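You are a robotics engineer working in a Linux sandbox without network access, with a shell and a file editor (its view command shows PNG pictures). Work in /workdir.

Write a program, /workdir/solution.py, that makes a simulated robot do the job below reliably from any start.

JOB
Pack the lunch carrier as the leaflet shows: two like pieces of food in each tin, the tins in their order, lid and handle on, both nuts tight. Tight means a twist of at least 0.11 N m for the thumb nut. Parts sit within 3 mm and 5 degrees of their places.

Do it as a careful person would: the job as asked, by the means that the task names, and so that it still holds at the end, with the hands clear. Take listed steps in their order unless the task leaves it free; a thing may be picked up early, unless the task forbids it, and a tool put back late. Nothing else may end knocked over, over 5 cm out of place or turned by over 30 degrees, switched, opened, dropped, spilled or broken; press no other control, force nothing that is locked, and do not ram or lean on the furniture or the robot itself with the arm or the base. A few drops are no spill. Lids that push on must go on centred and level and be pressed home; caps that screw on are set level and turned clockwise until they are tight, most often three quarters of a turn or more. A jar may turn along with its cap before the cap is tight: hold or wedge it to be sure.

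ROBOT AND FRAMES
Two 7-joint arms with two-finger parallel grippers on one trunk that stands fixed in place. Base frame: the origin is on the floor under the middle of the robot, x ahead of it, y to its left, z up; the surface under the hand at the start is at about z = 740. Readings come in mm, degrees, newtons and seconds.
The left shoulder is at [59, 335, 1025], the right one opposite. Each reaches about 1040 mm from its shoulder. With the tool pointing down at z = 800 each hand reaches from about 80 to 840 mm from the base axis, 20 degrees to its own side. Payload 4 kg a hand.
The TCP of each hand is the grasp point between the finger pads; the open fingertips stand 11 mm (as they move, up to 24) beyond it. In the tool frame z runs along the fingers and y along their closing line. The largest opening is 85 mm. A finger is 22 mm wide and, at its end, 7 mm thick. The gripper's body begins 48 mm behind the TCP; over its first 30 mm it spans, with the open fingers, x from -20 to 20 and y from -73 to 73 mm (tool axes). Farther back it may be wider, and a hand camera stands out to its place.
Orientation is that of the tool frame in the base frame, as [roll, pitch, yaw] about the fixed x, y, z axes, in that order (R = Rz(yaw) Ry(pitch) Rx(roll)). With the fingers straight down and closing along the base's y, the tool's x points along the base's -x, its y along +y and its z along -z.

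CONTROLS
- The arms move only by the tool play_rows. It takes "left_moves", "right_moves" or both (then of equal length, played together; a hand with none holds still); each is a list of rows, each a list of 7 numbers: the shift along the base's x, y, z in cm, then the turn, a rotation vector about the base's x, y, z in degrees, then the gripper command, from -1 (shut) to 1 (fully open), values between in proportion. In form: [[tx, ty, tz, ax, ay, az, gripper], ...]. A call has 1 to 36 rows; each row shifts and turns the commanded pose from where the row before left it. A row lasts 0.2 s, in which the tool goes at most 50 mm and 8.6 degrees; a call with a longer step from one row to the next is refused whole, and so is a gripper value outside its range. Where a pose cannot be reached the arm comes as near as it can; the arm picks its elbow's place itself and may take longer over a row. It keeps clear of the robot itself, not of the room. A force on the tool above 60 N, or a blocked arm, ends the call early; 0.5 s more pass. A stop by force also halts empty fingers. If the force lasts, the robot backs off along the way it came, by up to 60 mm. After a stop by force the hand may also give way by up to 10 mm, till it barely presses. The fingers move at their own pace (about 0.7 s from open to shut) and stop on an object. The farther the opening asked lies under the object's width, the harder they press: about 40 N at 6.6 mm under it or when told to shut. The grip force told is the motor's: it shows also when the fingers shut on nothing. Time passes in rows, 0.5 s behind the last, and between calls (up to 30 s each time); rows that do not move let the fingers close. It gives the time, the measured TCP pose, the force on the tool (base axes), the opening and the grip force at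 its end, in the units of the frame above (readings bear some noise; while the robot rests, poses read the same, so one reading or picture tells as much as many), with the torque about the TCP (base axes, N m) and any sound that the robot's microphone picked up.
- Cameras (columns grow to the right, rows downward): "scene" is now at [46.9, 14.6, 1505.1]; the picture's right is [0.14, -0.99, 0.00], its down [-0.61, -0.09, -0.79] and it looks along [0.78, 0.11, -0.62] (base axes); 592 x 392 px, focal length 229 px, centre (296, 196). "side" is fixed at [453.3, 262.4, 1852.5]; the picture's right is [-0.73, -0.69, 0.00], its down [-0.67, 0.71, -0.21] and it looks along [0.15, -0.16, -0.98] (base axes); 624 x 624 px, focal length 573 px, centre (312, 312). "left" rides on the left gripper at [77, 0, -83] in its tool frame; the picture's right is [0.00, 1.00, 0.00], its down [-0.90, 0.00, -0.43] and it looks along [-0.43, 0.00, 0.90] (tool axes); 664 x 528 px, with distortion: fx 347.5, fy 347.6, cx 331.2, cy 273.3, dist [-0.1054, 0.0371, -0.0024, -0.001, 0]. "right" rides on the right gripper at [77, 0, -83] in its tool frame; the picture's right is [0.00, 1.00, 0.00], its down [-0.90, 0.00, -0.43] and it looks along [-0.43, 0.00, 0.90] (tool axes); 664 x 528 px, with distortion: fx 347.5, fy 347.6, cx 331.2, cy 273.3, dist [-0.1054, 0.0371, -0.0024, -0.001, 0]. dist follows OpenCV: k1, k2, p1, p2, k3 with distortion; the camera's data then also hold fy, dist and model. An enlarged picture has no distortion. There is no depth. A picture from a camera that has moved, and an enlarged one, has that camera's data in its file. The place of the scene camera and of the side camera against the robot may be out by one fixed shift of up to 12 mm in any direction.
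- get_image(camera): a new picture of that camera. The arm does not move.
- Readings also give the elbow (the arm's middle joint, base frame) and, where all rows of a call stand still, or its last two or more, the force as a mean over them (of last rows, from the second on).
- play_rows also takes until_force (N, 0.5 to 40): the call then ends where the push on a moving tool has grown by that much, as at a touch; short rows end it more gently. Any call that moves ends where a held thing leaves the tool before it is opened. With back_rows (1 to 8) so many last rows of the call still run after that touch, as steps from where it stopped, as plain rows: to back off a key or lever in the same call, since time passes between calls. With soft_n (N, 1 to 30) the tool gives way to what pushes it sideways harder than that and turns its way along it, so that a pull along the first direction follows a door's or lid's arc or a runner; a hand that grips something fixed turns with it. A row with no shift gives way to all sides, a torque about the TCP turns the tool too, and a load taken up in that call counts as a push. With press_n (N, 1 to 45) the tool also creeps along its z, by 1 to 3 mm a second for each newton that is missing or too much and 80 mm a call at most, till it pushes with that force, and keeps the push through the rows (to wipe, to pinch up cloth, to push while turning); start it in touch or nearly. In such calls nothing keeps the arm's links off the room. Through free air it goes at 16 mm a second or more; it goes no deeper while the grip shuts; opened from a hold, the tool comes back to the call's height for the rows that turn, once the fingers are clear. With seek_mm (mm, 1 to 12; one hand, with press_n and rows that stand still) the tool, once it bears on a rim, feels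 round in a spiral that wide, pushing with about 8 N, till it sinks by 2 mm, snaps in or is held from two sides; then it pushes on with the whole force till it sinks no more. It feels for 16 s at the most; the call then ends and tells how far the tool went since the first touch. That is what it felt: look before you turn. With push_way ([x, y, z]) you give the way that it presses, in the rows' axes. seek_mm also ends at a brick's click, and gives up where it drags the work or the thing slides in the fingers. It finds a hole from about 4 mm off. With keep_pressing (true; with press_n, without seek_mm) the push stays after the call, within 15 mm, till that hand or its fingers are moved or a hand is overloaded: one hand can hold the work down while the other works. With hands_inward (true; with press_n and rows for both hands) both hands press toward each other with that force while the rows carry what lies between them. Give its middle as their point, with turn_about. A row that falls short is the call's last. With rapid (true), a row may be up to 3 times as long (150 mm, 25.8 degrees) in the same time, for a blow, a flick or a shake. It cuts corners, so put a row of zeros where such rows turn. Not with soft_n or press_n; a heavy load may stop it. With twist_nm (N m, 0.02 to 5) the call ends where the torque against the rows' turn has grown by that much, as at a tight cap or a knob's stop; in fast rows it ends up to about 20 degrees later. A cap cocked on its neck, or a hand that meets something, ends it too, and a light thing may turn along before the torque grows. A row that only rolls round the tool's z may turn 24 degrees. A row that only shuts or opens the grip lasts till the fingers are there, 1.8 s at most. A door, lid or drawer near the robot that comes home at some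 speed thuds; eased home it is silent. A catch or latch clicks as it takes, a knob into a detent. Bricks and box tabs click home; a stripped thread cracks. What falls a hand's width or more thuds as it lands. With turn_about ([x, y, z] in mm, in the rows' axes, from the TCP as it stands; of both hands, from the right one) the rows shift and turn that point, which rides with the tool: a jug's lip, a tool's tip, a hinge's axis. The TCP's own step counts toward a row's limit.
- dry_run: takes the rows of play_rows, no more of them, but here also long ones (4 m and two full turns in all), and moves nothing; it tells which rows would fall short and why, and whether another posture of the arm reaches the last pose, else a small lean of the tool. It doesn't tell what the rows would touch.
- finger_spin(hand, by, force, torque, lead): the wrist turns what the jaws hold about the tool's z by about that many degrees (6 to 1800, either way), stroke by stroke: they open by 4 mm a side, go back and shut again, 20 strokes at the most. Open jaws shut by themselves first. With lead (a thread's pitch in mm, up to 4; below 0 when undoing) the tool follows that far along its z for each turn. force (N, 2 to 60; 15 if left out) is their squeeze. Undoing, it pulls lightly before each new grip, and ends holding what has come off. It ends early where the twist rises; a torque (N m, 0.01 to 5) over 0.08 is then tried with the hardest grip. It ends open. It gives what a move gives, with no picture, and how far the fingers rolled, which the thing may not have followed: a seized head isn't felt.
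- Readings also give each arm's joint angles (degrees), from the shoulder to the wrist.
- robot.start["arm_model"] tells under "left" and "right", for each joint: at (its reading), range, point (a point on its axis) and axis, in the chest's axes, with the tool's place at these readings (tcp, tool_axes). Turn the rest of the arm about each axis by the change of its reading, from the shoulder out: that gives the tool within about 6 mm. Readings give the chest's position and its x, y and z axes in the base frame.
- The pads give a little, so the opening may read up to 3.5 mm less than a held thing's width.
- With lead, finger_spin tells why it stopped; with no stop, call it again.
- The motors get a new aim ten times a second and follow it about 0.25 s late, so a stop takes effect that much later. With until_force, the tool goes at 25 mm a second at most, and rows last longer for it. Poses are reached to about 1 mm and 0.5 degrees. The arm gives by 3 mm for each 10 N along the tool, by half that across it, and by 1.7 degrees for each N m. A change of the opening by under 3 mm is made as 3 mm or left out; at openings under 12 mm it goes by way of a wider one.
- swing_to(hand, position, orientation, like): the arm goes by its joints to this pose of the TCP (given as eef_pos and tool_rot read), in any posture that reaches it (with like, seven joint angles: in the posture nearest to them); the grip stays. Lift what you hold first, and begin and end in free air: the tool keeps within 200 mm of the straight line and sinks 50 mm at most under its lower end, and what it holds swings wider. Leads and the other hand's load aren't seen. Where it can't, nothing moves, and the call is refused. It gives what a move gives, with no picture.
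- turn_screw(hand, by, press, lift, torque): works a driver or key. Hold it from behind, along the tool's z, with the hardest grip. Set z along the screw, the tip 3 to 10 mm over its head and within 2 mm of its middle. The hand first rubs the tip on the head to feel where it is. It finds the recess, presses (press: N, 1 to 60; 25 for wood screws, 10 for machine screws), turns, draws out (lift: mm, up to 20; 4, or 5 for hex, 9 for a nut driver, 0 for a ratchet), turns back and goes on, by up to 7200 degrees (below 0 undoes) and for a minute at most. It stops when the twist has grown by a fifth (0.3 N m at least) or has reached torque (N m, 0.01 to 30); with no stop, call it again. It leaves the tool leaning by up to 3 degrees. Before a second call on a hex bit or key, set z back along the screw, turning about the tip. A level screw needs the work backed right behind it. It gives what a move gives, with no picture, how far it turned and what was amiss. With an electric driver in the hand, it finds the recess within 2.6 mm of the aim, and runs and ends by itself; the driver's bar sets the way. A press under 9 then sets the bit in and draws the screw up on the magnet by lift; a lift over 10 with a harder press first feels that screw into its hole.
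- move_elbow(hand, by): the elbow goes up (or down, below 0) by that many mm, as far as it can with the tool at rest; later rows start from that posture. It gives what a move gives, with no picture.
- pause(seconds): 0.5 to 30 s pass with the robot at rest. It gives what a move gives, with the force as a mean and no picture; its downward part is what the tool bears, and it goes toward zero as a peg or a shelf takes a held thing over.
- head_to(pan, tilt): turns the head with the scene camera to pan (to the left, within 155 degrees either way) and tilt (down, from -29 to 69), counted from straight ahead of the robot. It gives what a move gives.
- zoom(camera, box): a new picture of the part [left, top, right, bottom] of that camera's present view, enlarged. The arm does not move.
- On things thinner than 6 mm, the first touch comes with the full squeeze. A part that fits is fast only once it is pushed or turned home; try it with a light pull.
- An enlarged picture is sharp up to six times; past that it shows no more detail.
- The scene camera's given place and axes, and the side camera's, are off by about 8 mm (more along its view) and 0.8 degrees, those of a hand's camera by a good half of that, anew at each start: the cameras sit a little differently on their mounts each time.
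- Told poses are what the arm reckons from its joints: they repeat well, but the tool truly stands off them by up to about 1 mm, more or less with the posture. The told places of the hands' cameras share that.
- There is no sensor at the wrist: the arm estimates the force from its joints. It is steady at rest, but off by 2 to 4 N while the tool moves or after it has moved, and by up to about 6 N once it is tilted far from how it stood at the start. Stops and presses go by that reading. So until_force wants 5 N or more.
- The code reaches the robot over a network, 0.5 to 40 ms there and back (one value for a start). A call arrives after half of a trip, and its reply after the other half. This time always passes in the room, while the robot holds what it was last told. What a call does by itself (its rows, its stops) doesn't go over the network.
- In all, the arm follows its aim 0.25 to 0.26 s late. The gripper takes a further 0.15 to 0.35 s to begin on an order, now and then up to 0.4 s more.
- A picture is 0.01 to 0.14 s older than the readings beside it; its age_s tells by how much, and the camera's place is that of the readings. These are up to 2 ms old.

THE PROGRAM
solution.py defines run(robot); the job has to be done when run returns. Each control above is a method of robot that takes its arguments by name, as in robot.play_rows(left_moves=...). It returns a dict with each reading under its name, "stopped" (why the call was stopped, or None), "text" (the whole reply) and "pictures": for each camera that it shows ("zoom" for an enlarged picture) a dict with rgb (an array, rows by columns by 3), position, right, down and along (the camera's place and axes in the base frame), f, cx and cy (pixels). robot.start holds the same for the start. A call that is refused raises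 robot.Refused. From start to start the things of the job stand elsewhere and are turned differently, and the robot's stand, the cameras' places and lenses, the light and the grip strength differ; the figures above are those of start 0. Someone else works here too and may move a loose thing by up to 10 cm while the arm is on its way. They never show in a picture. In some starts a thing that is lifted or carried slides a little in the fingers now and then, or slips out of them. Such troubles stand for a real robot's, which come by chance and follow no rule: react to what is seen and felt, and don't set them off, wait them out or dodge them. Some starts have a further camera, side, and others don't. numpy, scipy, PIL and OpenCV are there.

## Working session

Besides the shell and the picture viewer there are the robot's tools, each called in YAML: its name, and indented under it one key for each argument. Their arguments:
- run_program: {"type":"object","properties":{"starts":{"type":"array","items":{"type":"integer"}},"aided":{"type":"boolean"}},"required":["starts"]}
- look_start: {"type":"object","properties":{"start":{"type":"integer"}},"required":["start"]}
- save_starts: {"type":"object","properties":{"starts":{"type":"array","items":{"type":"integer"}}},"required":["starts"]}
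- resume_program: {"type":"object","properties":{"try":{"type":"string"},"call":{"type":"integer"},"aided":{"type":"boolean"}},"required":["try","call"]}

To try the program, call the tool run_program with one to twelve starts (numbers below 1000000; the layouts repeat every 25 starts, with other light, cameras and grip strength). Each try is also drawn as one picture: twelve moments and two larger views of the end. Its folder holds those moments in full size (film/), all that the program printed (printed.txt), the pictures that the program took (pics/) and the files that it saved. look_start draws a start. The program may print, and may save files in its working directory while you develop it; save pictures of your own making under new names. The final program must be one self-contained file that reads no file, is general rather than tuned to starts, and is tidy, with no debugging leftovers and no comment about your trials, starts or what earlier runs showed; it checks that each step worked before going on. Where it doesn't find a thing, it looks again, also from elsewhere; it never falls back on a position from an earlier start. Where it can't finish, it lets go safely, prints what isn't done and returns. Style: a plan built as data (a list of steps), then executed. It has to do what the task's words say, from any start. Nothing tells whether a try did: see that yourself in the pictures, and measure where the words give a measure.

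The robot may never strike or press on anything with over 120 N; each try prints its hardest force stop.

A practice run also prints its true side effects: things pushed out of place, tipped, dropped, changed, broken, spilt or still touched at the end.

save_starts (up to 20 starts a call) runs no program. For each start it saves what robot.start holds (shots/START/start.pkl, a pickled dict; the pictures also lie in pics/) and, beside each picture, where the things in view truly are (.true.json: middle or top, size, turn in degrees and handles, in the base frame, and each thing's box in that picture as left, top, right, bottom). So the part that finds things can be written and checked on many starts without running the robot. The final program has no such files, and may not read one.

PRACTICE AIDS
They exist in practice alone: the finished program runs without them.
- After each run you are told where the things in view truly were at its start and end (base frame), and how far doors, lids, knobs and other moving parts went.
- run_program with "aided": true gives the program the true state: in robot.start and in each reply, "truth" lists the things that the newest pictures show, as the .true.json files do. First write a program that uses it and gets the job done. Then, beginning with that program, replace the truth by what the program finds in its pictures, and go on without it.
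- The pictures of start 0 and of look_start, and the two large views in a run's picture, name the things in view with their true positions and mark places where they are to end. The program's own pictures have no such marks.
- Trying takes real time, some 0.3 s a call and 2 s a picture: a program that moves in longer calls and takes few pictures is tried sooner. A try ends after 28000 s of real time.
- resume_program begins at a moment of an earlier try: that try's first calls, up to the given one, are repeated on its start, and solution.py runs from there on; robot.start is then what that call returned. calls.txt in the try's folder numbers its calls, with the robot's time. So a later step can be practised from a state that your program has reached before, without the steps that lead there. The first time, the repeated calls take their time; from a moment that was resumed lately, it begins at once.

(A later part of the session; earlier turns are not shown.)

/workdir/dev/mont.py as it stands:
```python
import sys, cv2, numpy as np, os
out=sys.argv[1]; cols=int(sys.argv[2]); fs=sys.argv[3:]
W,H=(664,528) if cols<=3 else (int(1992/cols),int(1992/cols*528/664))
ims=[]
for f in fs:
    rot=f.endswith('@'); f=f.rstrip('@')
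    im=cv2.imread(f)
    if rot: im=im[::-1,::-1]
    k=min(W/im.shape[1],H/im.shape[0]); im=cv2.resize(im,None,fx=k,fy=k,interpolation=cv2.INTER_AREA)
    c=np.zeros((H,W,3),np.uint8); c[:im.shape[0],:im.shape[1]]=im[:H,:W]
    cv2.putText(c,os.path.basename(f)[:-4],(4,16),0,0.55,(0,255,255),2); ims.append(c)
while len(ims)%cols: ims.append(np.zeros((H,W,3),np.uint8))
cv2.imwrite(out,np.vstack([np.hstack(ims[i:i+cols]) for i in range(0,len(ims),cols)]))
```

```bash
cd /workdir; grep -E "^(swing|refused|move)" runs/007_start4/printed.txt | cut -c1-100,100-230 | sed -E 's/ F .* gap [0-9.]+ [0-9.]+//' | head -34; grep -E "^(swing|refused)" runs/007_start[06]/printed.txt | sed -E 's/ F .* gap [0-9.]+ [0-9.]+//'; cd runs/007_start4;  python3 ../../dev/mont.py ../../dev/m1.png 3 fing_left_{85,50,0}.png fingz_left_{85,50,0}.png
```

```text
swing l -> [520.1, 329.8, 999.6] [-179.9, 0.1, -0.1] J [0.4, 22.9, 0.8, 86.3, -0.3, 70.9, 0.5] t 7.2  
swing r -> [520.3, -199.6, 1000.4] [-179.9, -0.1, 0.1] J [16.1, 25.1, 0.7, 82.7, -0.3, 72.1, -15.3] t 22.1  
move [547.6  391.   876.66] r517  l -> [548.2, 391.1, 877.4] [179.7, -0.1, 0.0] J [-6.7, 34.3, 1.2, 91.8, -1.3, 53.8, 8.5] t 30.4  
move [533.06 373.67 876.66] r502  l -> [532.4, 373.8, 876.8] [180.0, -0.2, -80.0] J [-18.6, 34.4, -20.1, 94.8, 13.8, 53.2, 73.4] t 33.4  
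move [517.55 378.55 876.66] r488  l -> [517.4, 379.2, 877.3] [180.0, 0.0, -134.9] J [-28.8, 36.0, -34.9, 97.3, 24.4, 54.4, 119.5] t 35.8  
move [533.06 408.33 876.66] r506  l -> [532.7, 409.1, 877.2] [179.8, 0.0, 80.0] J [4.8, 33.9, 22.2, 95.2, -15.3, 53.8, -56.9] t 42.2  
move [517.55 403.45 876.66] r491  l -> [517.3, 404.1, 877.3] [179.8, 0.0, 135.0] J [15.0, 34.6, 37.2, 98.7, -24.7, 54.9, -103.3] t 44.6  
move [496.49 391.   853.17] r330  l -> [496.6, 390.9, 853.5] [179.9, -25.1, 0.0] J [-20.8, 23.8, -11.8, 128.8, -0.8, 3.2, 11.8] t 49.2  
move [497.46 391.   973.18] r387  l -> [497.0, 391.2, 974.4] [179.7, -25.2, 0.1] J [-26.3, 8.8, -16.5, 118.0, -4.6, 28.9, 14.0] t 51.0  
move [494.65 329.77 877.63] r418  l -> [494.0, 330.4, 877.5] [179.9, 19.9, -119.9] J [-6.6, 29.0, -27.6, 111.7, 46.3, 48.0, 68.8] t 55.2  
move [505.82 457.43 877.63] r490  l -> [506.2, 459.4, 878.0] [179.9, 20.1, 110.1] J [-24.3, 33.5, 7.6, 98.0, -29.2, 56.3, -61.3] t 62.2  
move [ 560.  300. 1000.] r576  l -> [560.7, 302.4, 999.1] [-180.0, -0.2, 0.1] J [-3.5, 28.7, -10.7, 77.7, 5.3, 73.9, -7.5] t 65.6  
move [666.41 302.89 993.09] r541  l -> [666.9, 305.7, 993.4] [177.7, -24.9, -9.6] J [-11.3, 28.3, -15.6, 85.8, 2.1, 42.4, 7.9] t 67.4  
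move [620.62 310.47 968.45] r412  l -> [621.2, 313.5, 968.8] [179.8, -40.2, -15.0] J [-29.3, 23.1, -31.1, 112.9, -5.6, 8.7, 24.6] t 69.0  
move [609.35 252.65 971.2 ] r481  l -> [610.0, 254.8, 971.6] [-155.2, -0.1, -100.2] J [-19.8, 26.9, -38.3, 98.4, 28.4, 37.5, 69.0] t 72.2  
move [631.81 368.23 967.39] r508  l -> [633.3, 370.2, 966.6] [154.9, 4.2, 79.1] J [-10.0, 25.9, 1.4, 94.1, -21.2, 39.8, -54.9] t 77.8  
move [584.14 273.15 971.24] r484  l -> [587.1, 274.1, 969.9] [-167.1, 15.1, -148.3] J [-29.3, 30.3, -51.5, 97.3, 34.9, 46.8, 115.3] t 84.5  
move [ 450.  450. 1050.] r528  l -> [451.7, 450.3, 1047.5] [179.6, -0.4, 0.0] J [-33.3, 15.5, -20.6, 89.2, 5.1, 76.0, 12.1] t 88.9  
move [736.67  22.05 859.66] r594  r -> [735.4, 21.5, 859.3] [-179.9, -34.7, 19.8] J [31.3, 50.9, 3.2, 73.1, 8.7, 22.1, -17.3] t 91.7  
move [731.66  -7.66 870.67] r602  r -> [730.8, -8.9, 870.5] [-149.9, 0.0, -69.9] J [37.5, 50.2, 21.2, 72.0, -23.9, 31.2, -80.5] t 95.1  
move [713.74  41.58 870.67] r611  r -> [713.2, 39.8, 870.3] [149.9, 0.3, 109.9] J [24.0, 51.9, -16.6, 68.4, 34.0, 35.0, 55.2] t 100.7  
move [695.64 -11.4  871.24] r569  r -> [694.7, -14.1, 870.7] [-164.1, 25.8, -126.3] J [46.5, 48.4, 34.0, 81.1, -42.8, 30.8, -126.4] t 107.7  
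move [712.65  13.3  842.47] r504  r -> [711.5, 10.3, 841.7] [179.8, -50.0, 20.0] J [44.9, 51.0, 22.3, 95.9, 13.2, -13.9, -32.5] t 112.5  
move [ 672.04 -182.69  896.38] r469  r -> [671.0, -185.8, 895.9] [-179.8, -34.7, 9.8] J [12.5, 33.7, -2.7, 102.1, 22.1, 10.4, -25.0] t 114.7  
move [ 657.81 -220.54  903.31] r476  r -> [656.9, -224.3, 903.3] [-150.2, 0.2, -80.2] J [15.0, 31.5, 7.6, 101.0, -13.9, 18.3, -77.8] t 118.0  
move [ 645.73 -151.99  903.31] r482  r -> [645.0, -155.4, 902.9] [150.2, 0.3, 99.7] J [0.7, 35.6, -27.8, 98.8, 51.2, 27.3, 38.0] t 123.7  
move [ 620.63 -251.55  887.55] r423  r -> [619.0, -253.8, 888.5] [-166.5, 32.9, -126.0] J [-15.3, 31.8, -18.5, 111.3, -47.1, 11.4, -83.7] t 130.5  
move [ 641.95 -188.    877.67] r366  r -> [640.6, -190.6, 879.5] [179.8, -49.9, 10.2] J [20.2, 35.0, 6.3, 122.8, -3.3, -27.3, -2.9] t 135.1  
move [ 520. -200.  950.] r532  r -> [518.4, -203.0, 952.6] [179.9, 0.1, -0.2] J [23.6, 27.4, 12.5, 88.8, -6.3, 64.6, -10.0] t 137.5  
move [ 520. -200.  947.] r531  r -> [518.4, -202.8, 948.6] [179.9, 0.2, -0.2] J [23.5, 27.7, 12.4, 89.0, -6.3, 64.2, -10.0] t 138.2  
move [ 520. -200.  944.] r530  r -> [518.8, -203.1, 945.5] [179.9, 0.2, -0.2] J [23.5, 27.9, 12.4, 89.3, -6.4, 63.7, -9.9] t 139.9  
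move [ 520. -200.  941.] r529  r -> [519.0, -202.8, 942.5] [179.9, 0.2, -0.2] J [23.5, 28.1, 12.3, 89.6, -6.4, 63.2, -9.9] t 141.6  
move [ 521. -200.  940.] r529  r -> [519.9, -202.6, 941.8] [179.9, 0.2, -0.2] J [23.4, 28.3, 12.3, 89.5, -6.4, 63.1, -9.8] t 143.2  
move [ 521. -199.  939.] r529  r -> [519.5, -201.4, 940.9] [179.9, 0.1, -0.2] J [23.6, 28.3, 12.3, 89.6, -6.4, 63.0, -10.0] t 144.9  
runs/007_start0/printed.txt:swing l -> [519.8, 329.8, 1000.3] [179.9, 0.2, -0.2] J [1.0, 22.9, 1.8, 86.2, -0.9, 71.2, 1.1] t 8.7  
runs/007_start0/printed.txt:swing r -> [520.5, -200.2, 1000.1] [-179.9, -0.2, 0.0] J [14.0, 25.1, -2.4, 82.8, 1.0, 71.9, -16.4] t 23.7  
runs/007_start6/printed.txt:swing l -> [519.8, 329.9, 999.9] [179.9, 0.1, 0.3] J [0.2, 22.9, 0.6, 86.3, -0.3, 70.9, 0.2] t 8.8  
runs/007_start6/printed.txt:swing r -> [519.7, -200.2, 999.8] [-180.0, 0.2, 0.2] J [13.6, 25.4, -3.0, 82.5, 1.3, 72.4, -16.5] t 23.3  
```

View /workdir/dev/m1.png

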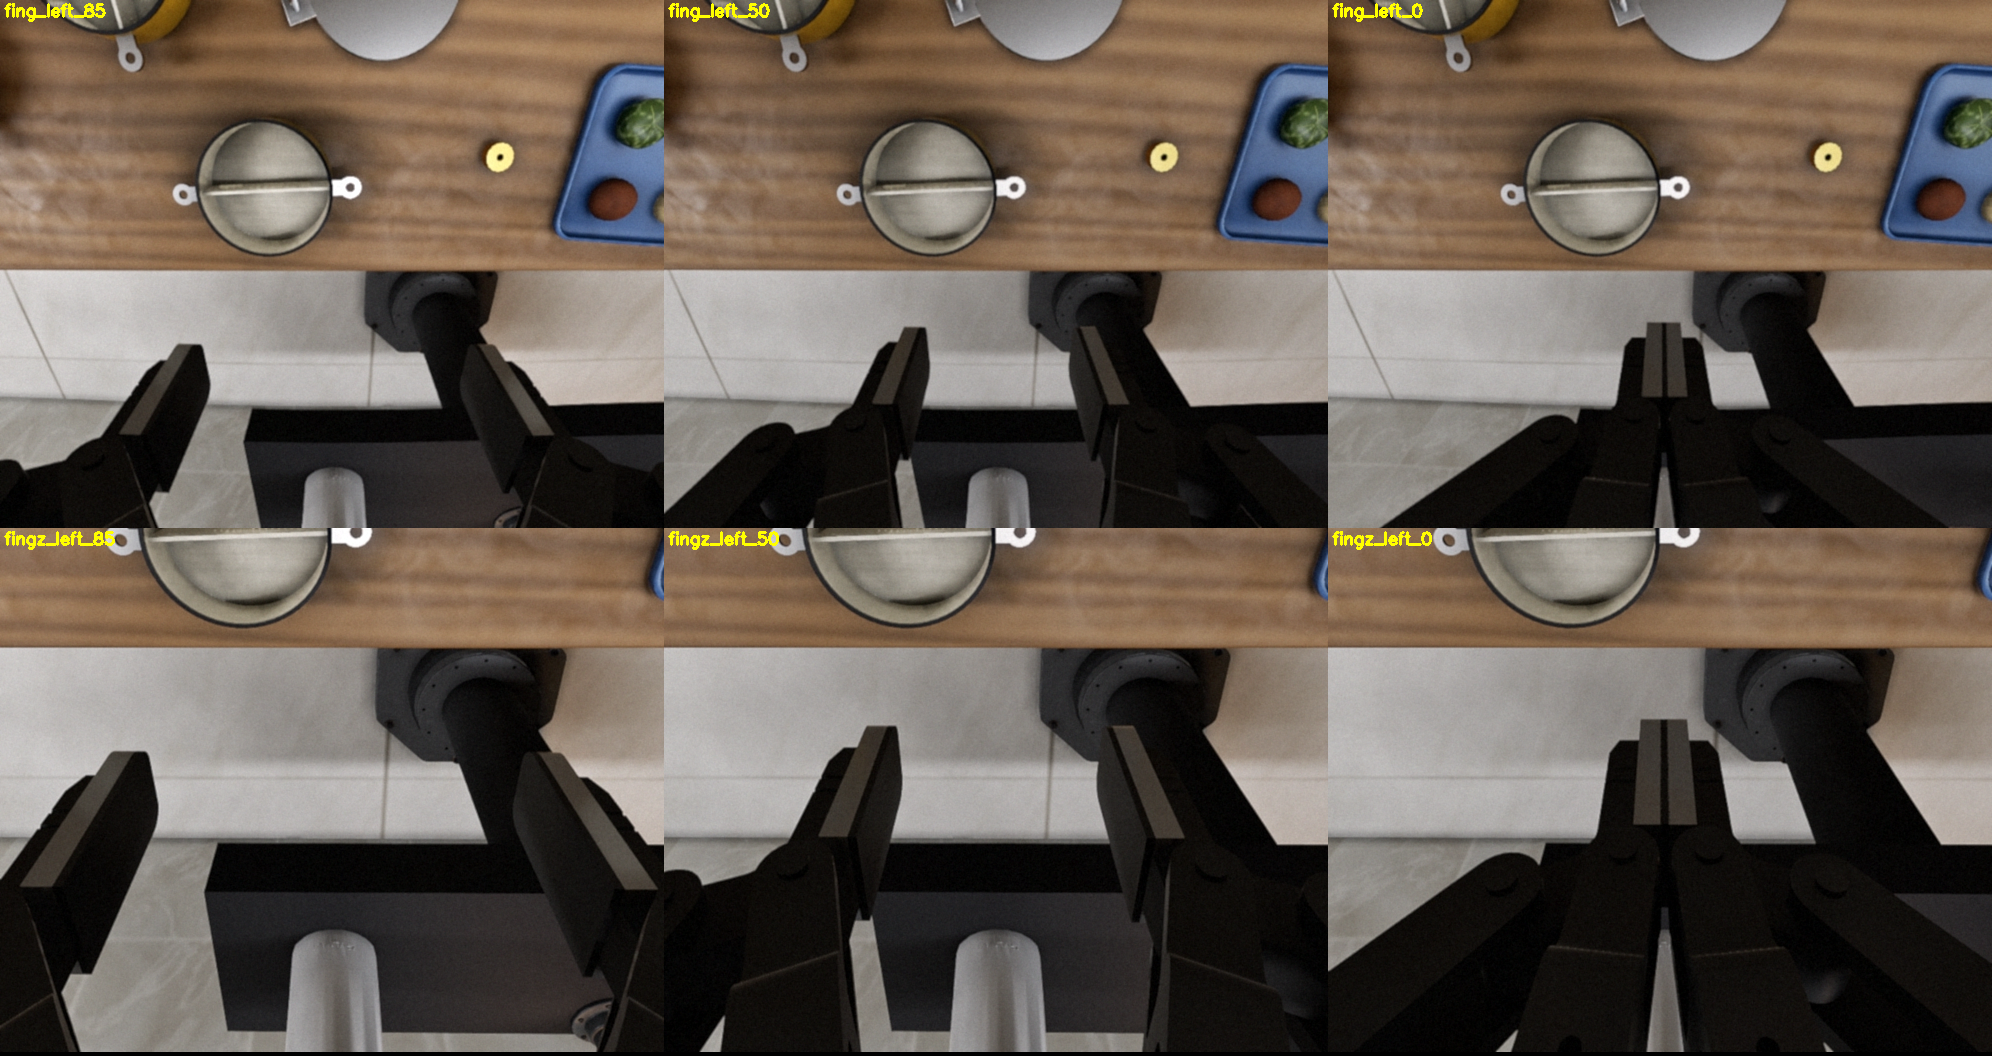

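```bash
cd /workdir/runs/007_start4;  python3 ../../dev/mont.py ../../dev/m1.png 5 tin{0,1,2,5,7}.png frame{0,1,2,3,4}.png lid{0,1,2,3,4}.png handle{0,1,2,3,4}.png ../007_start6/frame{0,1,2,3,4}.png
```

```text
(no output)
```

View /workdir/dev/m1.png

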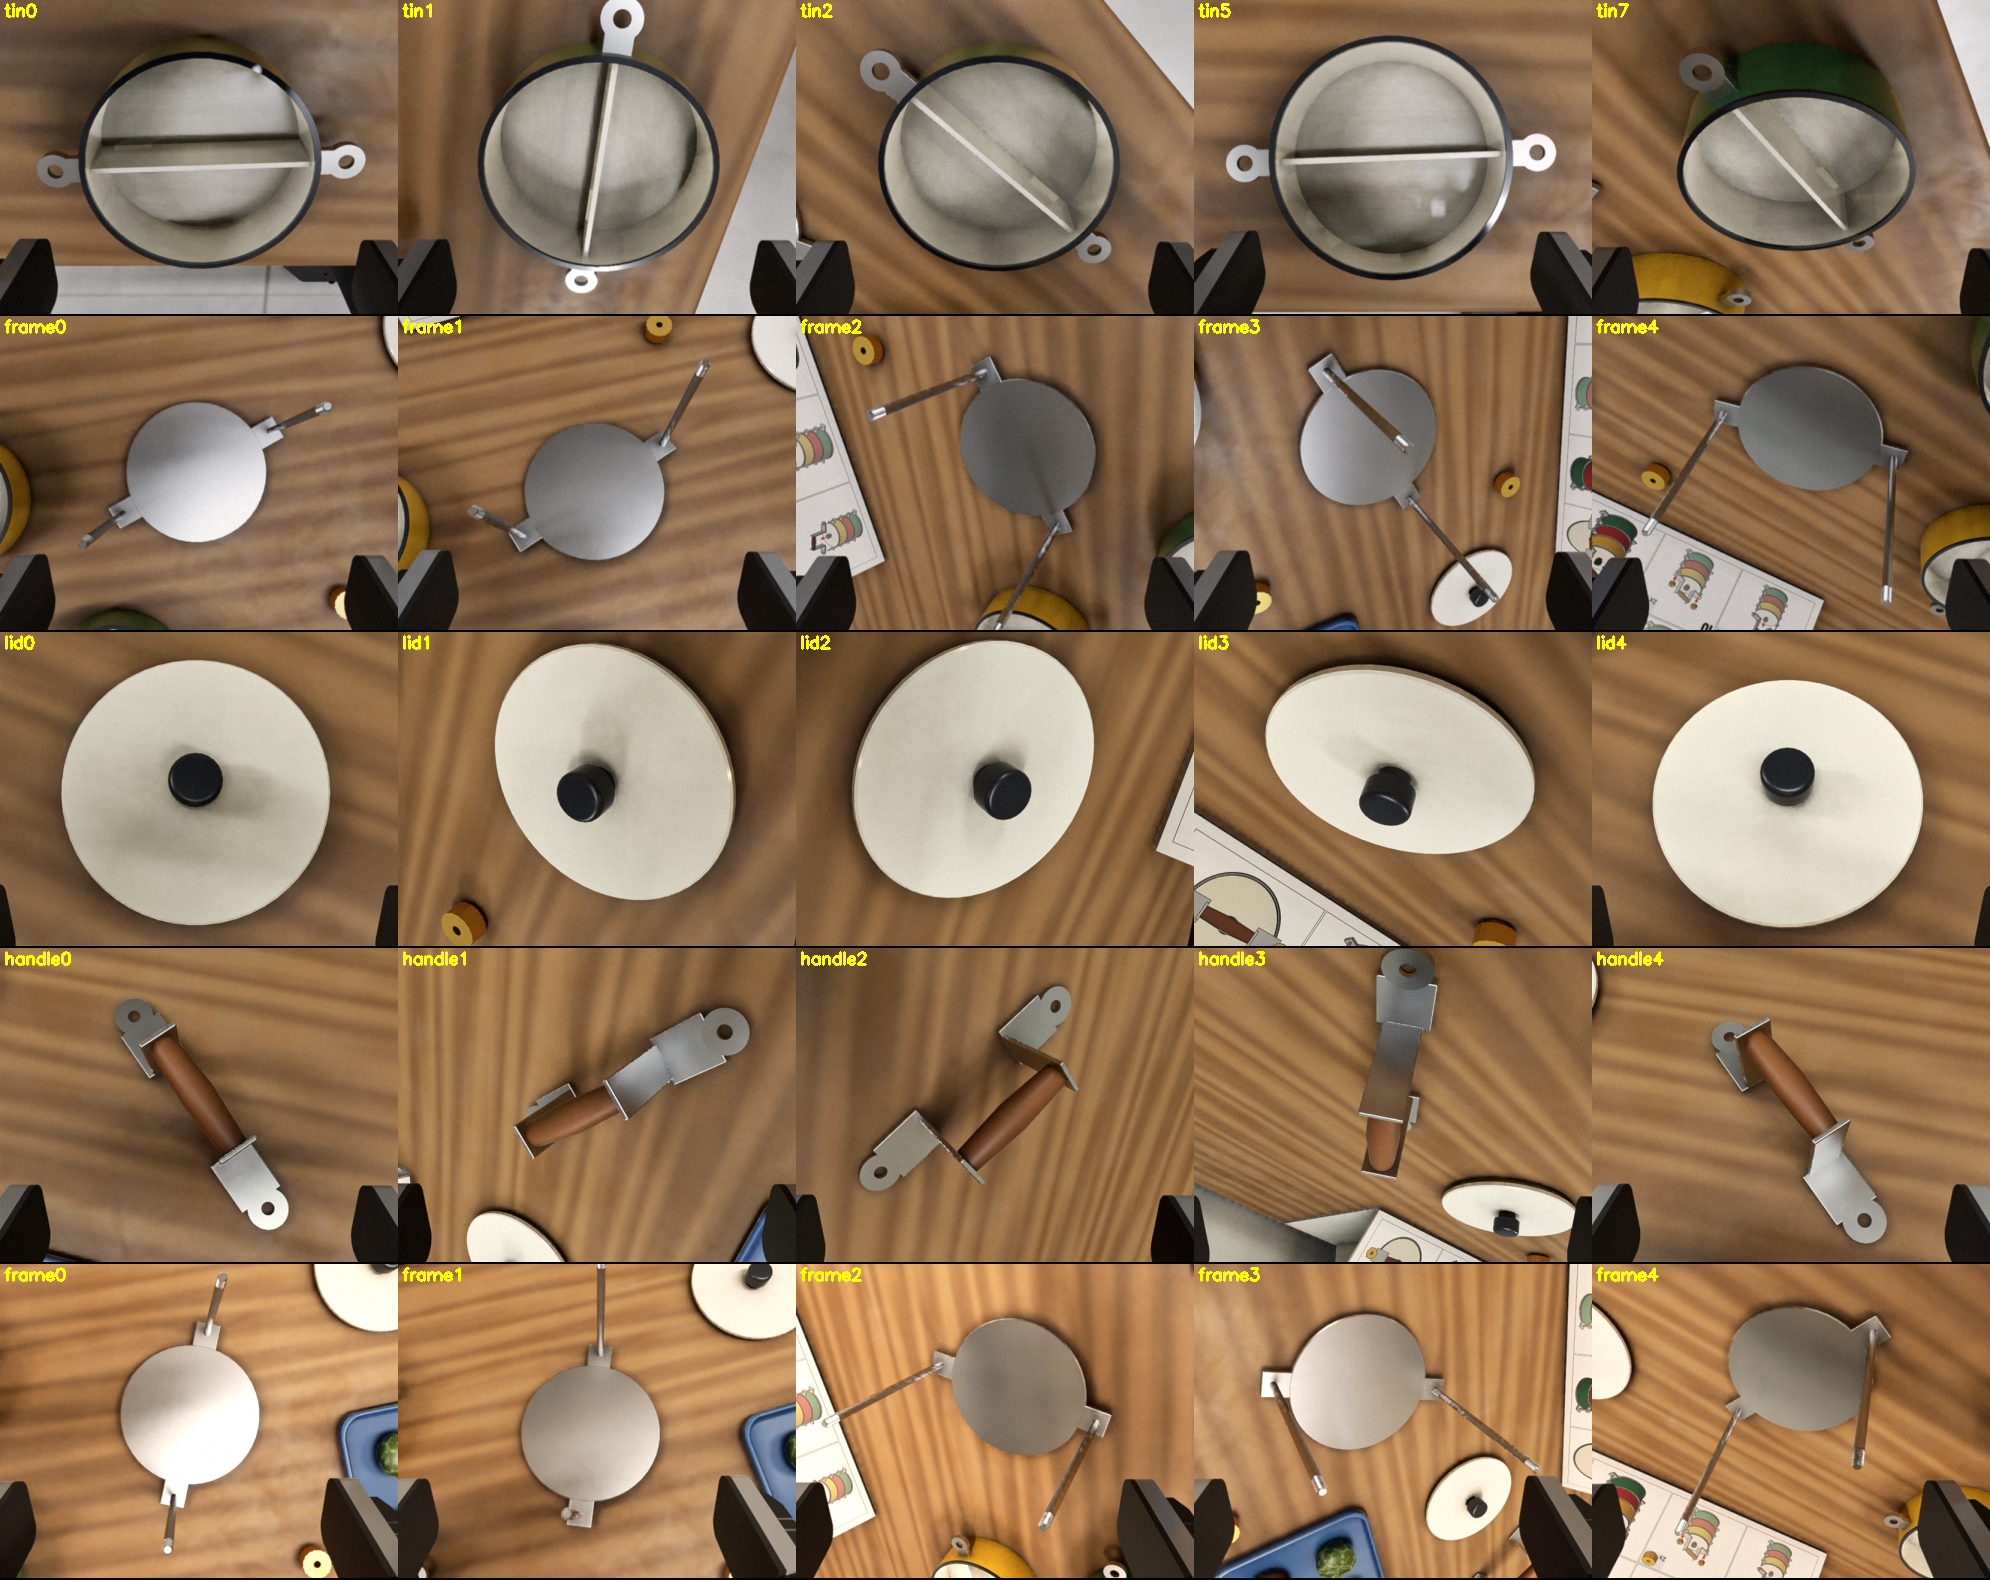

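```bash
cd /workdir; cat > dev/ba.py <<'E'
import numpy as np, cv2, pickle, json
from scipy.spatial.transform import Rotation as Rot
from scipy.optimize import least_squares
np.set_printoptions(precision=2,suppress=True,linewidth=200)
A=np.radians(25.5)
MOUNT=np.array([[0,1,0],[-np.cos(A),0,-np.sin(A)],[-np.sin(A),0,np.cos(A)]])
class V:
    def __init__(s,f,src='tcp'):
        o=pickle.load(open(f,'rb')); p=list(o['pictures'].values())[0]; s.p=p; s.name=f
        h=o['hand']; s.rgb=p['rgb']; s.img=cv2.GaussianBlur(p['rgb'].astype(np.float32),(0,0),0.8)
        s.M=Rot.from_matrix(np.array([p['right'],p['down'],p['along']])).as_matrix()
        s.R=s.M.T@MOUNT
        s.gap=o['reading'][h+'_finger_gap']; s.reading=o['reading']
        s.tcp=np.array(o['reading'][h+'_eef_pos']) if src=='tcp' else p['position']-s.R@[77,0,-82]
    def cam(s,cal):
        return s.tcp+s.R@(np.array([77,0,-82.])+cal[:3]), Rot.from_rotvec(cal[3:6],degrees=True).as_matrix()@s.M
    def proj(s,P,cal):
        c,M=s.cam(cal); q=(P-c)@M.T; x=q[:,0]/q[:,2]; y=q[:,1]/q[:,2]; p=s.p
        if 'dist' in p:
            k1,k2,p1,p2,k3=p['dist']; r=x*x+y*y; g=1+k1*r+k2*r*r
            x,y=x*g+2*p1*x*y+p2*(r+2*x*x),y*g+p1*(r+2*y*y)+2*p2*x*y
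        return np.c_[p['cx']-.5+p['f']*x,p['cy']-.5+p.get('fy',p['f'])*y]
def circle(c,r,n,a0=0,a1=360):
    a=np.radians(np.linspace(a0,a1,n,endpoint=False)+(a1-a0)/n/2); o=np.c_[np.cos(a),np.sin(a),0*a]
    return np.array(c)+r*o,np.c_[-o[:,1],o[:,0],0*a],o
def line(a,b,out,n):
    a=np.array(a,float);b=np.array(b,float);t=(np.arange(n)[:,None]+.5)/n
    return a+(b-a)*t,np.tile((b-a)/np.linalg.norm(b-a),(n,1)),np.tile(np.array(out,float),(n,1))
def search(v,uv,nrm,rng,pol):
    t=np.arange(-rng-1,rng+1.01,0.5,dtype=np.float32); tn=np.c_[-nrm[:,1],nrm[:,0]]
    prof=0
    for k in(-1,0,1):
        q=(uv+k*tn)[:,None]+t[None,:,None]*nrm[:,None]
        prof=prof+cv2.remap(v.img,q[...,0].astype(np.float32),q[...,1].astype(np.float32),cv2.INTER_LINEAR,borderMode=cv2.BORDER_REPLICATE)/3
    d=prof[:,2:]-prof[:,:-2]; t=t[1:-1]; g=np.linalg.norm(d,axis=2)
    lum=d.sum(2); ch=np.log(prof[...,2]+8)-np.log(prof[...,0]+8); ch=ch[:,2:]-ch[:,:-2]
    ok=np.where(np.abs(pol)[:,None]==1,lum*pol[:,None]>0,np.where(np.abs(pol)[:,None]==2,ch*pol[:,None]>0.01,True))
    pk=(g[:,1:-1]>=g[:,2:])&(g[:,1:-1]>=g[:,:-2])&ok[:,1:-1]
    sc=np.where(pk,np.minimum(g[:,1:-1],25)*np.exp(-.5*(t[1:-1]/rng/.7)**2),0)
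    i=sc.argmax(1)+1; r=np.arange(len(i)); a,b,c=g[r,i-1],g[r,i],g[r,i+1]
    off=t[i]+.25*(a-c)/np.minimum(a-2*b+c,-1e-6)
    H,W=v.img.shape[:2]; ins=(uv[:,0]>3)&(uv[:,0]<W-4)&(uv[:,1]>3)&(uv[:,1]<H-4)
    return off,np.where(ins&(sc.max(1)>0),b,0)
def bundle(views,model,x0,free,ranges=(25,15,8,5,3,3,2,2),minstr=5,show=None,verbose=True):
    """x: dict; model(x,cam_in_obj)->list of (name,(P,T,O),pol,mask)"""
    x=dict(x0)
    def cal(x): return np.array([x.get('c%d'%i,0) for i in range(6)])
    def world(x,v):
        if x.get('tool'): R,t=v.R,v.tcp
        else: R=Rot.from_euler('xyz',[x.get('rx',0),x.get('ry',0),x['yaw']],degrees=True).as_matrix(); t=np.array([x['x'],x['y'],x['z']])
        c=R.T@(v.cam(cal(x))[0]-t); E=model(x,c,v)
        P,T,O=[np.vstack([e[1][k] for e in E])@R.T for k in range(3)]
        return P+t,T,O,E
    for rng in ranges:
        obs=[]
        for v in views:
            P,T,O,E=world(x,v); uv=v.proj(P,cal(x)); tn=v.proj(P+.1*T,cal(x))-uv; tn/=np.linalg.norm(tn,axis=1)[:,None]
            n=np.c_[tn[:,1],-tn[:,0]]; n*=np.sign(((v.proj(P+.1*O,cal(x))-uv)*n).sum(1))[:,None]
            pol=np.concatenate([np.full(len(e[1][0]),e[2]) for e in E]); m=np.concatenate([np.ones(len(e[1][0]),bool)&e[3] for e in E])
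            nm=np.concatenate([[e[0]]*len(e[1][0]) for e in E])
            off,st=search(v,uv,n,rng,pol); k=m&(st>minstr); obs.append((v,k,uv+off[:,None]*n,n,nm,uv,m))
        def res(p):
            y=dict(x); y.update(zip(free,p))
            return np.concatenate([((v.proj(world(y,v)[0][k],cal(y))-q[k])*n[k]).sum(1) for v,k,q,n,_,_,_ in obs])
        s=least_squares(res,[x.get(k,0) for k in free],loss='cauchy',f_scale=max(rng/4,.5),max_nfev=8,diff_step=None)
        x.update(zip(free,s.x))
    r=s.fun
    if verbose:
        print(' '.join(f'{k}={x[k]:.2f}' for k in free),'| med',np.median(np.abs(r)).round(2),'n',len(r))
        if verbose>1:
            nm=np.concatenate([o[4][o[1]] for o in obs]); print('   ',{str(a):(round(float(np.median(r[nm==a])),2),round(float(np.median(np.abs(r[nm==a]))),2),int((nm==a).sum())) for a in np.unique(nm)})
            i=0;o2=[]
            for o in obs: o2.append(np.median(np.abs(r[i:i+o[1].sum()]))); i+=o[1].sum()
            print('    per view',np.array(o2))
    if show:
        ims=[]
        for v,k,q,n,nm,uv,m in obs:
            im=cv2.resize(v.rgb[...,::-1],None,fx=2,fy=2,interpolation=cv2.INTER_CUBIC)
            for a,kk in zip(uv[m],k[m]): cv2.circle(im,tuple(np.round((a*2+.5)*8).astype(int)),12,(0,255,0) if kk else (0,0,255),-1,cv2.LINE_AA,3)
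            cv2.imwrite(f'{show}{len(ims)}.png',im); ims.append(im)
    return x
def truth(start,name):
    import glob
    for f in sorted(glob.glob(f'/workdir/shots/{start}/pics/*.true.json')):
        for t in json.load(open(f))['things']:
            if t['name']==name: return t
E
cat > dev/fit_tin.py <<'E'
from ba import *
def tin(x,c,v):
    E=[]
    def hidden(P):
        k=(40-P[:,2])/(c[2]-P[:,2]); Q=P+(c-P)*k[:,None]; return np.hypot(Q[:,0],Q[:,1])<62.5
    o=circle([0,0,x['zo']],x['ro'],90); E.append(('rimo',o,1,(o[2]*(c-o[0])).sum(1)<0))
    o=circle([0,0,x['zi']],x['ri'],90); E.append(('rimi',o,-1,True))
    if x.get('ears'):
      for s in(1,-1):
        o=circle([s*x['ex'],0,x['ez']],x['er'],24,-110+90-90*s,110+90-90*s); E.append(('ear',o,0,~hidden(o[0])))
        o=circle([s*x['ex'],0,x['ez']],x['hr'],12); E.append(('hole',o,0,~hidden(o[0])))
        o=line([-50,s*x['dy'],x['dz']],[50,s*x['dy'],x['dz']],[0,s,0],20); E.append(('div',o,-1,True))
    return E
if __name__=='__main__':
  for st in(0,4,6):
    t=truth(st,'green tin'); print(st,t['centre'],t['yaw'])
    for src in('tcp','cam'):
        vs=[V(f'../runs/007_start{st}/tin{i}.pkl',src) for i in range(9)]
        x=dict(x=t['centre'][0],y=t['centre'][1],z=740,yaw=t['yaw'],ro=60.3,zo=39.5,ri=57,zi=40,ex=75,ez=35,er=9.5,hr=4.2,dy=1.3,dz=35)
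        C=['c%d'%i for i in range(6)]
        x=bundle(vs,tin,x,['x','y','c0','c1','c2'],ranges=(30,20,12),verbose=0)
        x=bundle(vs,tin,x,['x','y','z','ro','ri']+C,ranges=(8,5,3),verbose=0)
        x['ears']=1
        x=bundle(vs,tin,x,['x','y','z','yaw','ro','zo','ri','ex','ez','er','hr','dy','dz']+C,ranges=(8,5,3,3,2),verbose=2,show='t')
        json.dump({k:float(v) for k,v in x.items()},open(f'cal_{st}_left_{src}.json','w'))
E
cd dev; time python3 fit_tin.py
```

```text
0 [587.0, 306.0, 760.0] -75.0
x=586.64 y=305.85 z=738.27 yaw=-74.95 ro=59.96 zo=41.76 ri=56.88 ex=75.01 ez=33.81 er=9.54 hr=4.08 dy=1.42 dz=34.60 c0=-3.92 c1=-2.34 c2=0.78 c3=-0.10 c4=-0.20 c5=0.42 | med 0.26 n 2278
    {'div': (0.0, 0.25, 360), 'ear': (-0.02, 0.19, 413), 'hole': (0.01, 0.19, 210), 'rimi': (-0.01, 0.47, 749), 'rimo': (0.0, 0.2, 546)}
    per view [0.45 0.19 0.14 0.21 0.16 0.45 0.22 0.48 0.3 ]
x=585.86 y=305.49 z=736.25 yaw=-74.67 ro=60.02 zo=41.75 ri=56.92 ex=75.06 ez=33.78 er=9.56 hr=4.09 dy=1.43 dz=34.62 c0=-4.35 c1=-2.75 c2=1.59 c3=-0.27 c4=-0.29 c5=0.68 | med 0.29 n 2265
    {'div': (-0.04, 0.31, 360), 'ear': (-0.01, 0.23, 412), 'hole': (0.01, 0.22, 210), 'rimi': (0.02, 0.49, 738), 'rimo': (0.0, 0.23, 545)}
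    per view [0.33 0.2  0.17 0.31 0.52 0.27 0.22 0.25 0.8 ]
4 [530.0, 391.0, 760.0] 92.0
x=531.67 y=392.33 z=736.72 yaw=92.18 ro=60.57 zo=40.78 ri=57.62 ex=75.75 ez=33.25 er=9.66 hr=4.08 dy=1.48 dz=35.04 c0=0.77 c1=-3.74 c2=5.61 c3=0.24 c4=-0.30 c5=0.06 | med 0.61 n 1681
    {'div': (0.02, 0.35, 279), 'ear': (0.03, 0.66, 303), 'hole': (0.05, 0.65, 156), 'rimi': (0.06, 0.71, 552), 'rimo': (-0.03, 0.82, 391)}
    per view [0.61 0.39 1.18 1.29 0.85 0.43 0.3  1.18 0.74]
x=531.02 y=392.21 z=736.28 yaw=92.41 ro=60.39 zo=41.45 ri=57.57 ex=75.99 ez=32.82 er=9.71 hr=4.06 dy=1.47 dz=34.41 c0=0.95 c1=-3.39 c2=5.58 c3=0.18 c4=-0.19 c5=0.30 | med 0.59 n 1689
    {'div': (0.0, 0.34, 308), 'ear': (0.02, 0.79, 296), 'hole': (0.0, 0.77, 154), 'rimi': (0.08, 0.63, 578), 'rimo': (-0.0, 0.69, 353)}
    per view [0.72 0.35 1.31 0.85 0.6  0.43 0.31 1.26 0.68]
6 [621.0, 417.0, 760.0] -77.0
x=621.01 y=417.14 z=738.14 yaw=-76.61 ro=60.05 zo=41.75 ri=57.04 ex=75.16 ez=33.74 er=9.60 hr=4.06 dy=1.50 dz=34.45 c0=-5.74 c1=5.58 c2=0.46 c3=-0.19 c4=0.10 c5=-0.65 | med 0.3 n 2250
    {'div': (-0.01, 0.23, 352), 'ear': (-0.01, 0.24, 404), 'hole': (-0.01, 0.27, 209), 'rimi': (-0.03, 0.48, 736), 'rimo': (0.01, 0.26, 549)}
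    per view [0.21 0.4  0.31 0.34 0.25 0.69 0.23 0.2  0.41]
x=621.82 y=417.39 z=736.62 yaw=-76.51 ro=60.15 zo=41.74 ri=57.16 ex=75.22 ez=33.81 er=9.61 hr=4.06 dy=1.50 dz=34.42 c0=-5.49 c1=5.39 c2=1.29 c3=-0.20 c4=0.07 c5=-0.57 | med 0.32 n 2252
    {'div': (-0.03, 0.25, 354), 'ear': (0.02, 0.23, 404), 'hole': (0.01, 0.26, 209), 'rimi': (-0.02, 0.55, 737), 'rimo': (-0.0, 0.27, 548)}
    per view [0.39 0.42 0.34 0.32 0.31 0.21 0.19 0.23 0.58]
real	0m20.297s
user	0m34.757s
sys	0m0.183s
```

```bash
cd /workdir/dev; python3 - <<'E'
import cv2,numpy as np
a=cv2.imread('t5.png'); b=cv2.imread('t7.png'); c=cv2.imread('../runs/004_start0/tin_side_zoom.png')[::-1,::-1]
c=cv2.resize(c[100:400,200:460],None,fx=3.4,fy=3.4,interpolation=cv2.INTER_CUBIC)
cv2.imwrite('m1.png',np.hstack([b[:1020,100:1250],np.clip(c[:1020]*1.8,0,255).astype(np.uint8)]))
E
```

```text
(no output)
```

View /workdir/dev/m1.png

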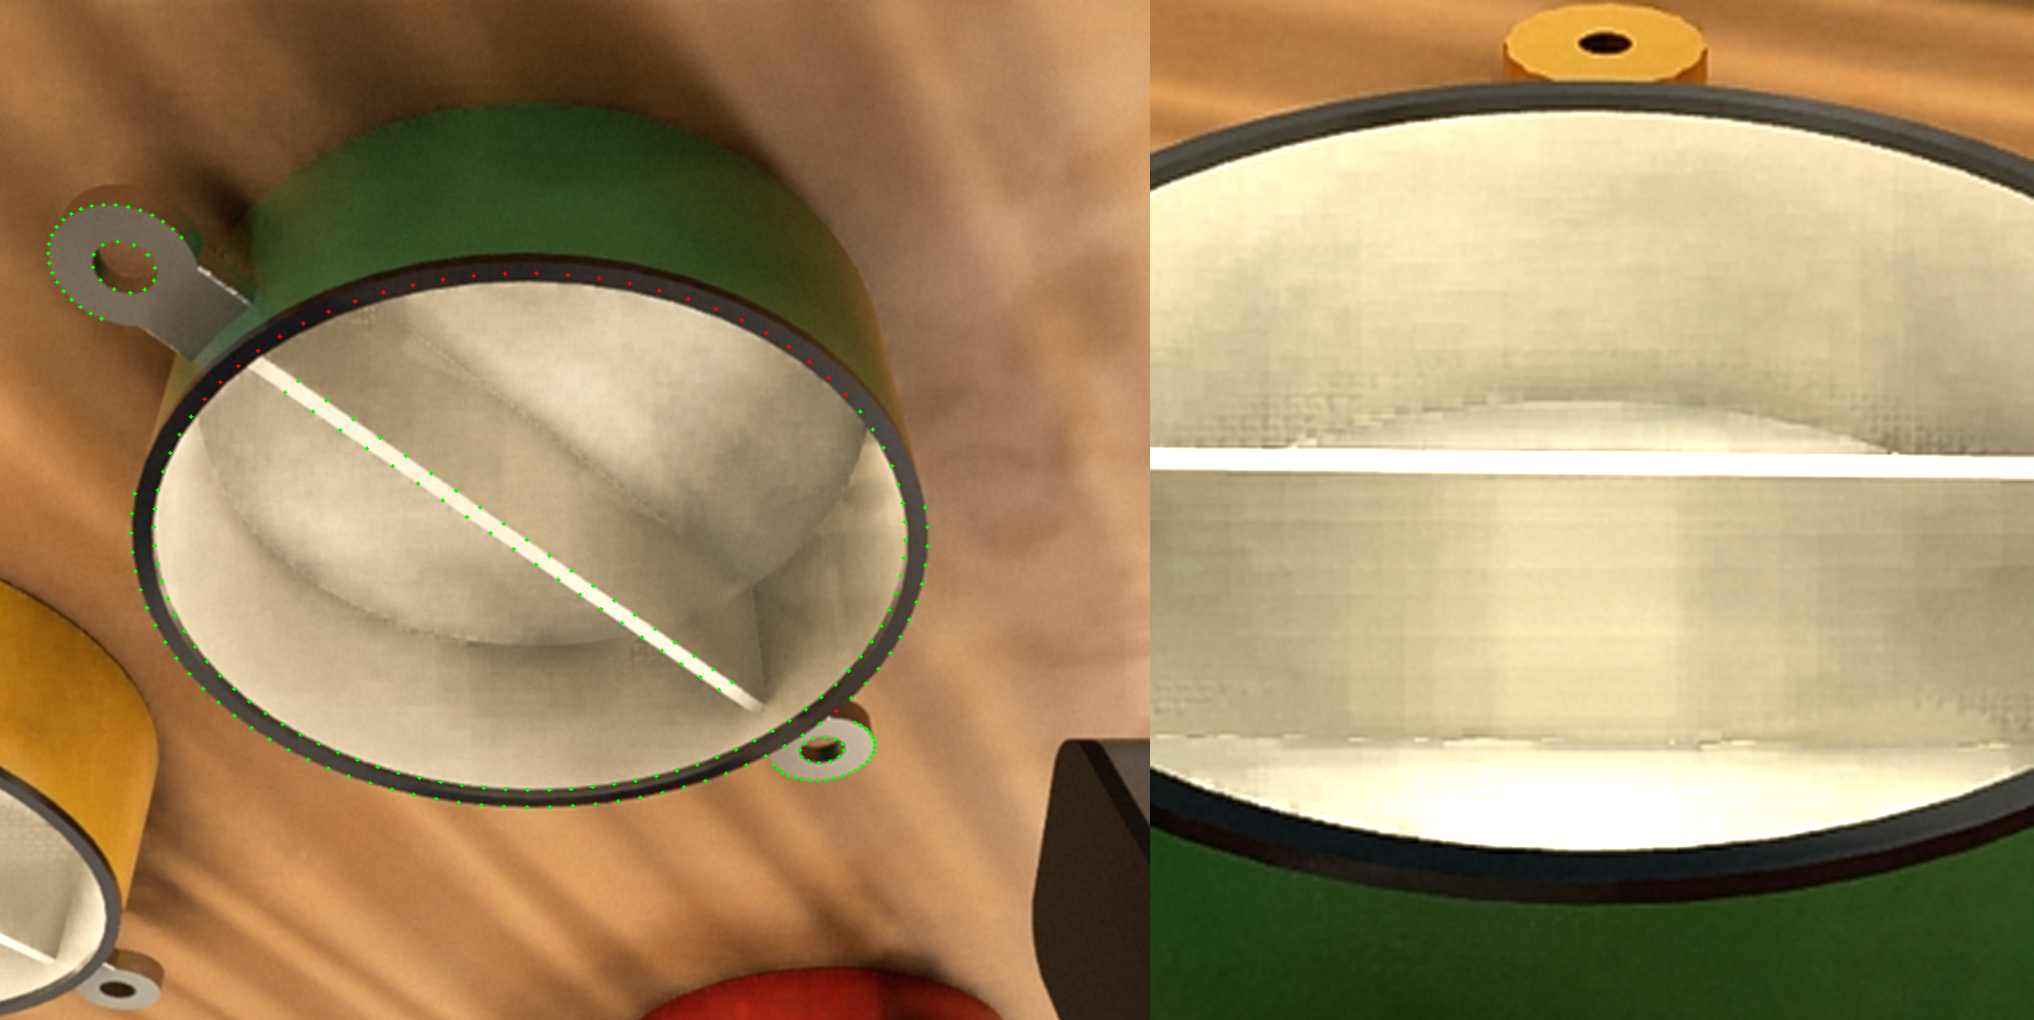

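```bash
cd /workdir/dev; export OMP_NUM_THREADS=1 OPENBLAS_NUM_THREADS=1; sed -i 's/np.minimum(g\[:,1:-1\],25)/np.minimum(g[:,1:-1],25 if rng<6 else 80)/' ba.py
cat > fit_tin.py <<'E'
from ba import *
def tin(x,c,v):
    E=[]
    def hidden(P):
        k=(40-P[:,2])/(c[2]-P[:,2]); Q=P+(c-P)*k[:,None]; return np.hypot(Q[:,0],Q[:,1])<62.5
    o=circle([0,0,40],x['ro'],90); far=(o[2]*(c-o[0])).sum(1)<0; E.append(('rimo',o,1,far))
    E.append(('rimin',circle([0,0,40],x['ri'],90),-1,~far))
    E.append(('rimif',circle([0,0,x['zi']],x['ri'],90),-1,far))
    if x.get('ears'):
      o=circle([0,0,x['zb']],x['rb'],60); E.append(('bot',o,0,(o[2]*(c-o[0])).sum(1)>40))
      o=circle([0,0,x['zf']],x['rf'],60); k=(40-x['zf'])/(c[2]-x['zf']); Q=o[0]+(c-o[0])*k; E.append(('floor',o,0,np.hypot(Q[:,0],Q[:,1])<54))
      for s in(1,-1):
        o=circle([s*x['ex'],0,x['ez']],x['er'],24,-110+90-90*s,110+90-90*s); E.append(('ear',o,0,~hidden(o[0])))
        o=circle([s*x['ex'],0,x['ez']],x['hr'],12); E.append(('hole',o,0,~hidden(o[0])))
        o=line([-50,s*x['dy'],x['dz']],[50,s*x['dy'],x['dz']],[0,s,0],20); E.append(('div',o,-1,True))
    return E
if __name__=='__main__':
  for st in(0,4,6):
    t=truth(st,'green tin'); print(st,t['centre'],t['yaw'])
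    for src in('tcp','cam'):
        vs=[V(f'../runs/007_start{st}/tin{i}.pkl',src) for i in range(9)]
        x=dict(x=t['centre'][0],y=t['centre'][1],z=740,yaw=t['yaw'],ro=60.1,ri=57,zi=38,ex=75,ez=32,er=9.5,hr=4.1,dy=1.5,dz=33,zb=0,rb=60,zf=3,rf=57)
        C=['c%d'%i for i in range(6)]
        x=bundle(vs,tin,x,['c0','c1','c2'],ranges=(40,30,20,12),verbose=0)
        x=bundle(vs,tin,x,['x','y','z']+C,ranges=(12,8,5,3),verbose=0)
        x['ears']=1
        x=bundle(vs,tin,x,['x','y','z','yaw','ro','zi','ri','ex','ez','er','hr','dy','dz','zb','rb','zf']+C,ranges=(8,5,3,3,2),verbose=2 if src=='tcp' else 1,show='t',minstr=3)
        json.dump({k:float(v) for k,v in x.items()},open(f'cal_{st}_left_{src}.json','w'))
E
time python3 fit_tin.py
```

```text
0 [587.0, 306.0, 760.0] -75.0
x=586.65 y=305.82 z=740.05 yaw=-74.89 ro=59.99 zi=37.96 ri=57.08 ex=75.06 ez=32.02 er=9.55 hr=4.09 dy=1.42 dz=32.84 zb=0.37 rb=59.92 zf=3.94 c0=-3.94 c1=-2.42 c2=0.58 c3=-0.13 c4=-0.22 c5=0.48 | med 0.24 n 2667
    {'bot': (-0.05, 0.35, 32), 'div': (-0.01, 0.25, 360), 'ear': (0.0, 0.18, 410), 'floor': (0.0, 0.24, 329), 'hole': (0.01, 0.18, 203), 'rimif': (-0.07, 0.31, 607), 'rimin': (0.16, 0.33, 179), 'rimo': (0.0, 0.21, 547)}
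    per view [0.53 0.2  0.15 0.17 0.15 0.35 0.2  0.4  0.27]
x=585.86 y=305.49 z=738.05 yaw=-74.67 ro=59.99 zi=37.98 ri=57.03 ex=75.04 ez=31.99 er=9.56 hr=4.09 dy=1.44 dz=32.83 zb=0.89 rb=60.12 zf=3.79 c0=-4.41 c1=-2.78 c2=1.60 c3=-0.28 c4=-0.30 c5=0.68 | med 0.26 n 2667
4 [530.0, 391.0, 760.0] 92.0
x=531.66 y=392.29 z=738.05 yaw=92.01 ro=60.30 zi=38.31 ri=57.49 ex=75.44 ez=31.87 er=9.63 hr=4.06 dy=1.47 dz=33.74 zb=-1.14 rb=59.99 zf=4.34 c0=0.30 c1=-3.34 c2=6.46 c3=0.22 c4=-0.22 c5=-0.08 | med 0.63 n 2012
    {'bot': (-0.04, 0.58, 32), 'div': (0.01, 0.35, 282), 'ear': (0.01, 0.63, 312), 'floor': (0.01, 0.72, 275), 'hole': (0.01, 0.59, 159), 'rimif': (0.04, 0.71, 423), 'rimin': (0.15, 0.52, 133), 'rimo': (0.14, 0.77, 396)}
    per view [0.53 0.61 1.28 0.85 0.77 0.59 0.33 1.22 0.67]
x=530.97 y=392.31 z=736.84 yaw=91.90 ro=60.24 zi=38.81 ri=57.34 ex=75.40 ez=32.06 er=9.65 hr=4.05 dy=1.45 dz=33.84 zb=-1.18 rb=59.99 zf=4.72 c0=0.21 c1=-2.58 c2=7.17 c3=0.19 c4=0.00 c5=-0.18 | med 0.63 n 2022
6 [621.0, 417.0, 760.0] -77.0
x=621.02 y=417.13 z=739.98 yaw=-76.57 ro=60.03 zi=37.94 ri=57.20 ex=75.17 ez=31.93 er=9.61 hr=4.06 dy=1.49 dz=32.63 zb=0.82 rb=60.14 zf=4.01 c0=-5.77 c1=5.54 c2=0.38 c3=-0.20 c4=0.09 c5=-0.62 | med 0.28 n 2661
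    {'bot': (-0.03, 0.21, 33), 'div': (-0.01, 0.22, 358), 'ear': (-0.0, 0.24, 401), 'floor': (0.01, 0.22, 333), 'hole': (-0.01, 0.27, 203), 'rimif': (-0.06, 0.43, 608), 'rimin': (0.1, 0.18, 176), 'rimo': (0.01, 0.26, 549)}
    per view [0.18 0.33 0.28 0.32 0.22 0.6  0.18 0.16 0.37]
x=621.82 y=417.37 z=738.59 yaw=-76.46 ro=60.04 zi=37.81 ri=57.25 ex=75.17 ez=31.87 er=9.61 hr=4.06 dy=1.50 dz=32.49 zb=1.05 rb=60.17 zf=3.94 c0=-5.61 c1=5.33 c2=1.38 c3=-0.21 c4=0.06 c5=-0.53 | med 0.3 n 2664
real	0m23.521s
user	0m23.418s
sys	0m0.110s
```

```bash
cd /workdir/dev; export OMP_NUM_THREADS=1 OPENBLAS_NUM_THREADS=1; python3 - <<'E'
from fit_tin import *
st=4
vs=[V(f'../runs/007_start{st}/tin{i}.pkl') for i in range(9)]
x=json.load(open('cal_4_left_tcp.json')); x.update(ro=60,ri=57.1,zi=38,ex=75,ez=32,dz=33,zb=0.5,zf=4)
C=['c%d'%i for i in range(6)]
x=bundle(vs,tin,x,['x','y','z','yaw']+C,ranges=(20,15,10,8,5,3,3,2),verbose=2,show='t',minstr=3)
json.dump({k:float(v) for k,v in x.items()},open(f'cal_{st}_left_tcp.json','w'))
for v in vs:
    y=bundle([v],tin,x,['x','y','z','yaw'],ranges=(10,5,3,2),verbose=1,minstr=3)
E
```

```text
x=531.26 y=392.19 z=738.30 yaw=92.29 c0=-0.27 c1=-3.10 c2=6.86 c3=0.24 c4=-0.20 c5=0.23 | med 0.68 n 1973
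    {'bot': (-0.39, 1.11, 29), 'div': (-0.04, 0.42, 262), 'ear': (0.03, 0.69, 302), 'floor': (-0.12, 0.8, 283), 'hole': (0.09, 0.49, 158), 'rimif': (-0.26, 0.88, 407), 'rimin': (0.12, 0.55, 140), 'rimo': (-0.01, 0.67, 392)}
    per view [0.65 0.43 0.91 0.7  1.52 0.71 0.44 0.97 1.26]
x=531.05 y=392.43 z=738.29 yaw=92.09 | med 0.29 n 291
x=531.26 y=392.28 z=738.04 yaw=92.42 | med 0.24 n 273
x=531.13 y=391.57 z=738.13 yaw=92.18 | med 0.3 n 290
x=531.45 y=392.05 z=739.22 yaw=92.28 | med 0.58 n 267
x=532.19 y=392.41 z=738.97 yaw=92.46 | med 0.51 n 285
x=531.12 y=394.05 z=738.34 yaw=92.32 | med 0.33 n 343
x=531.25 y=392.20 z=738.94 yaw=92.27 | med 0.37 n 329
x=530.19 y=392.22 z=738.15 yaw=92.26 | med 0.36 n 292
x=532.03 y=393.22 z=739.78 yaw=92.75 | med 0.62 n 286
```

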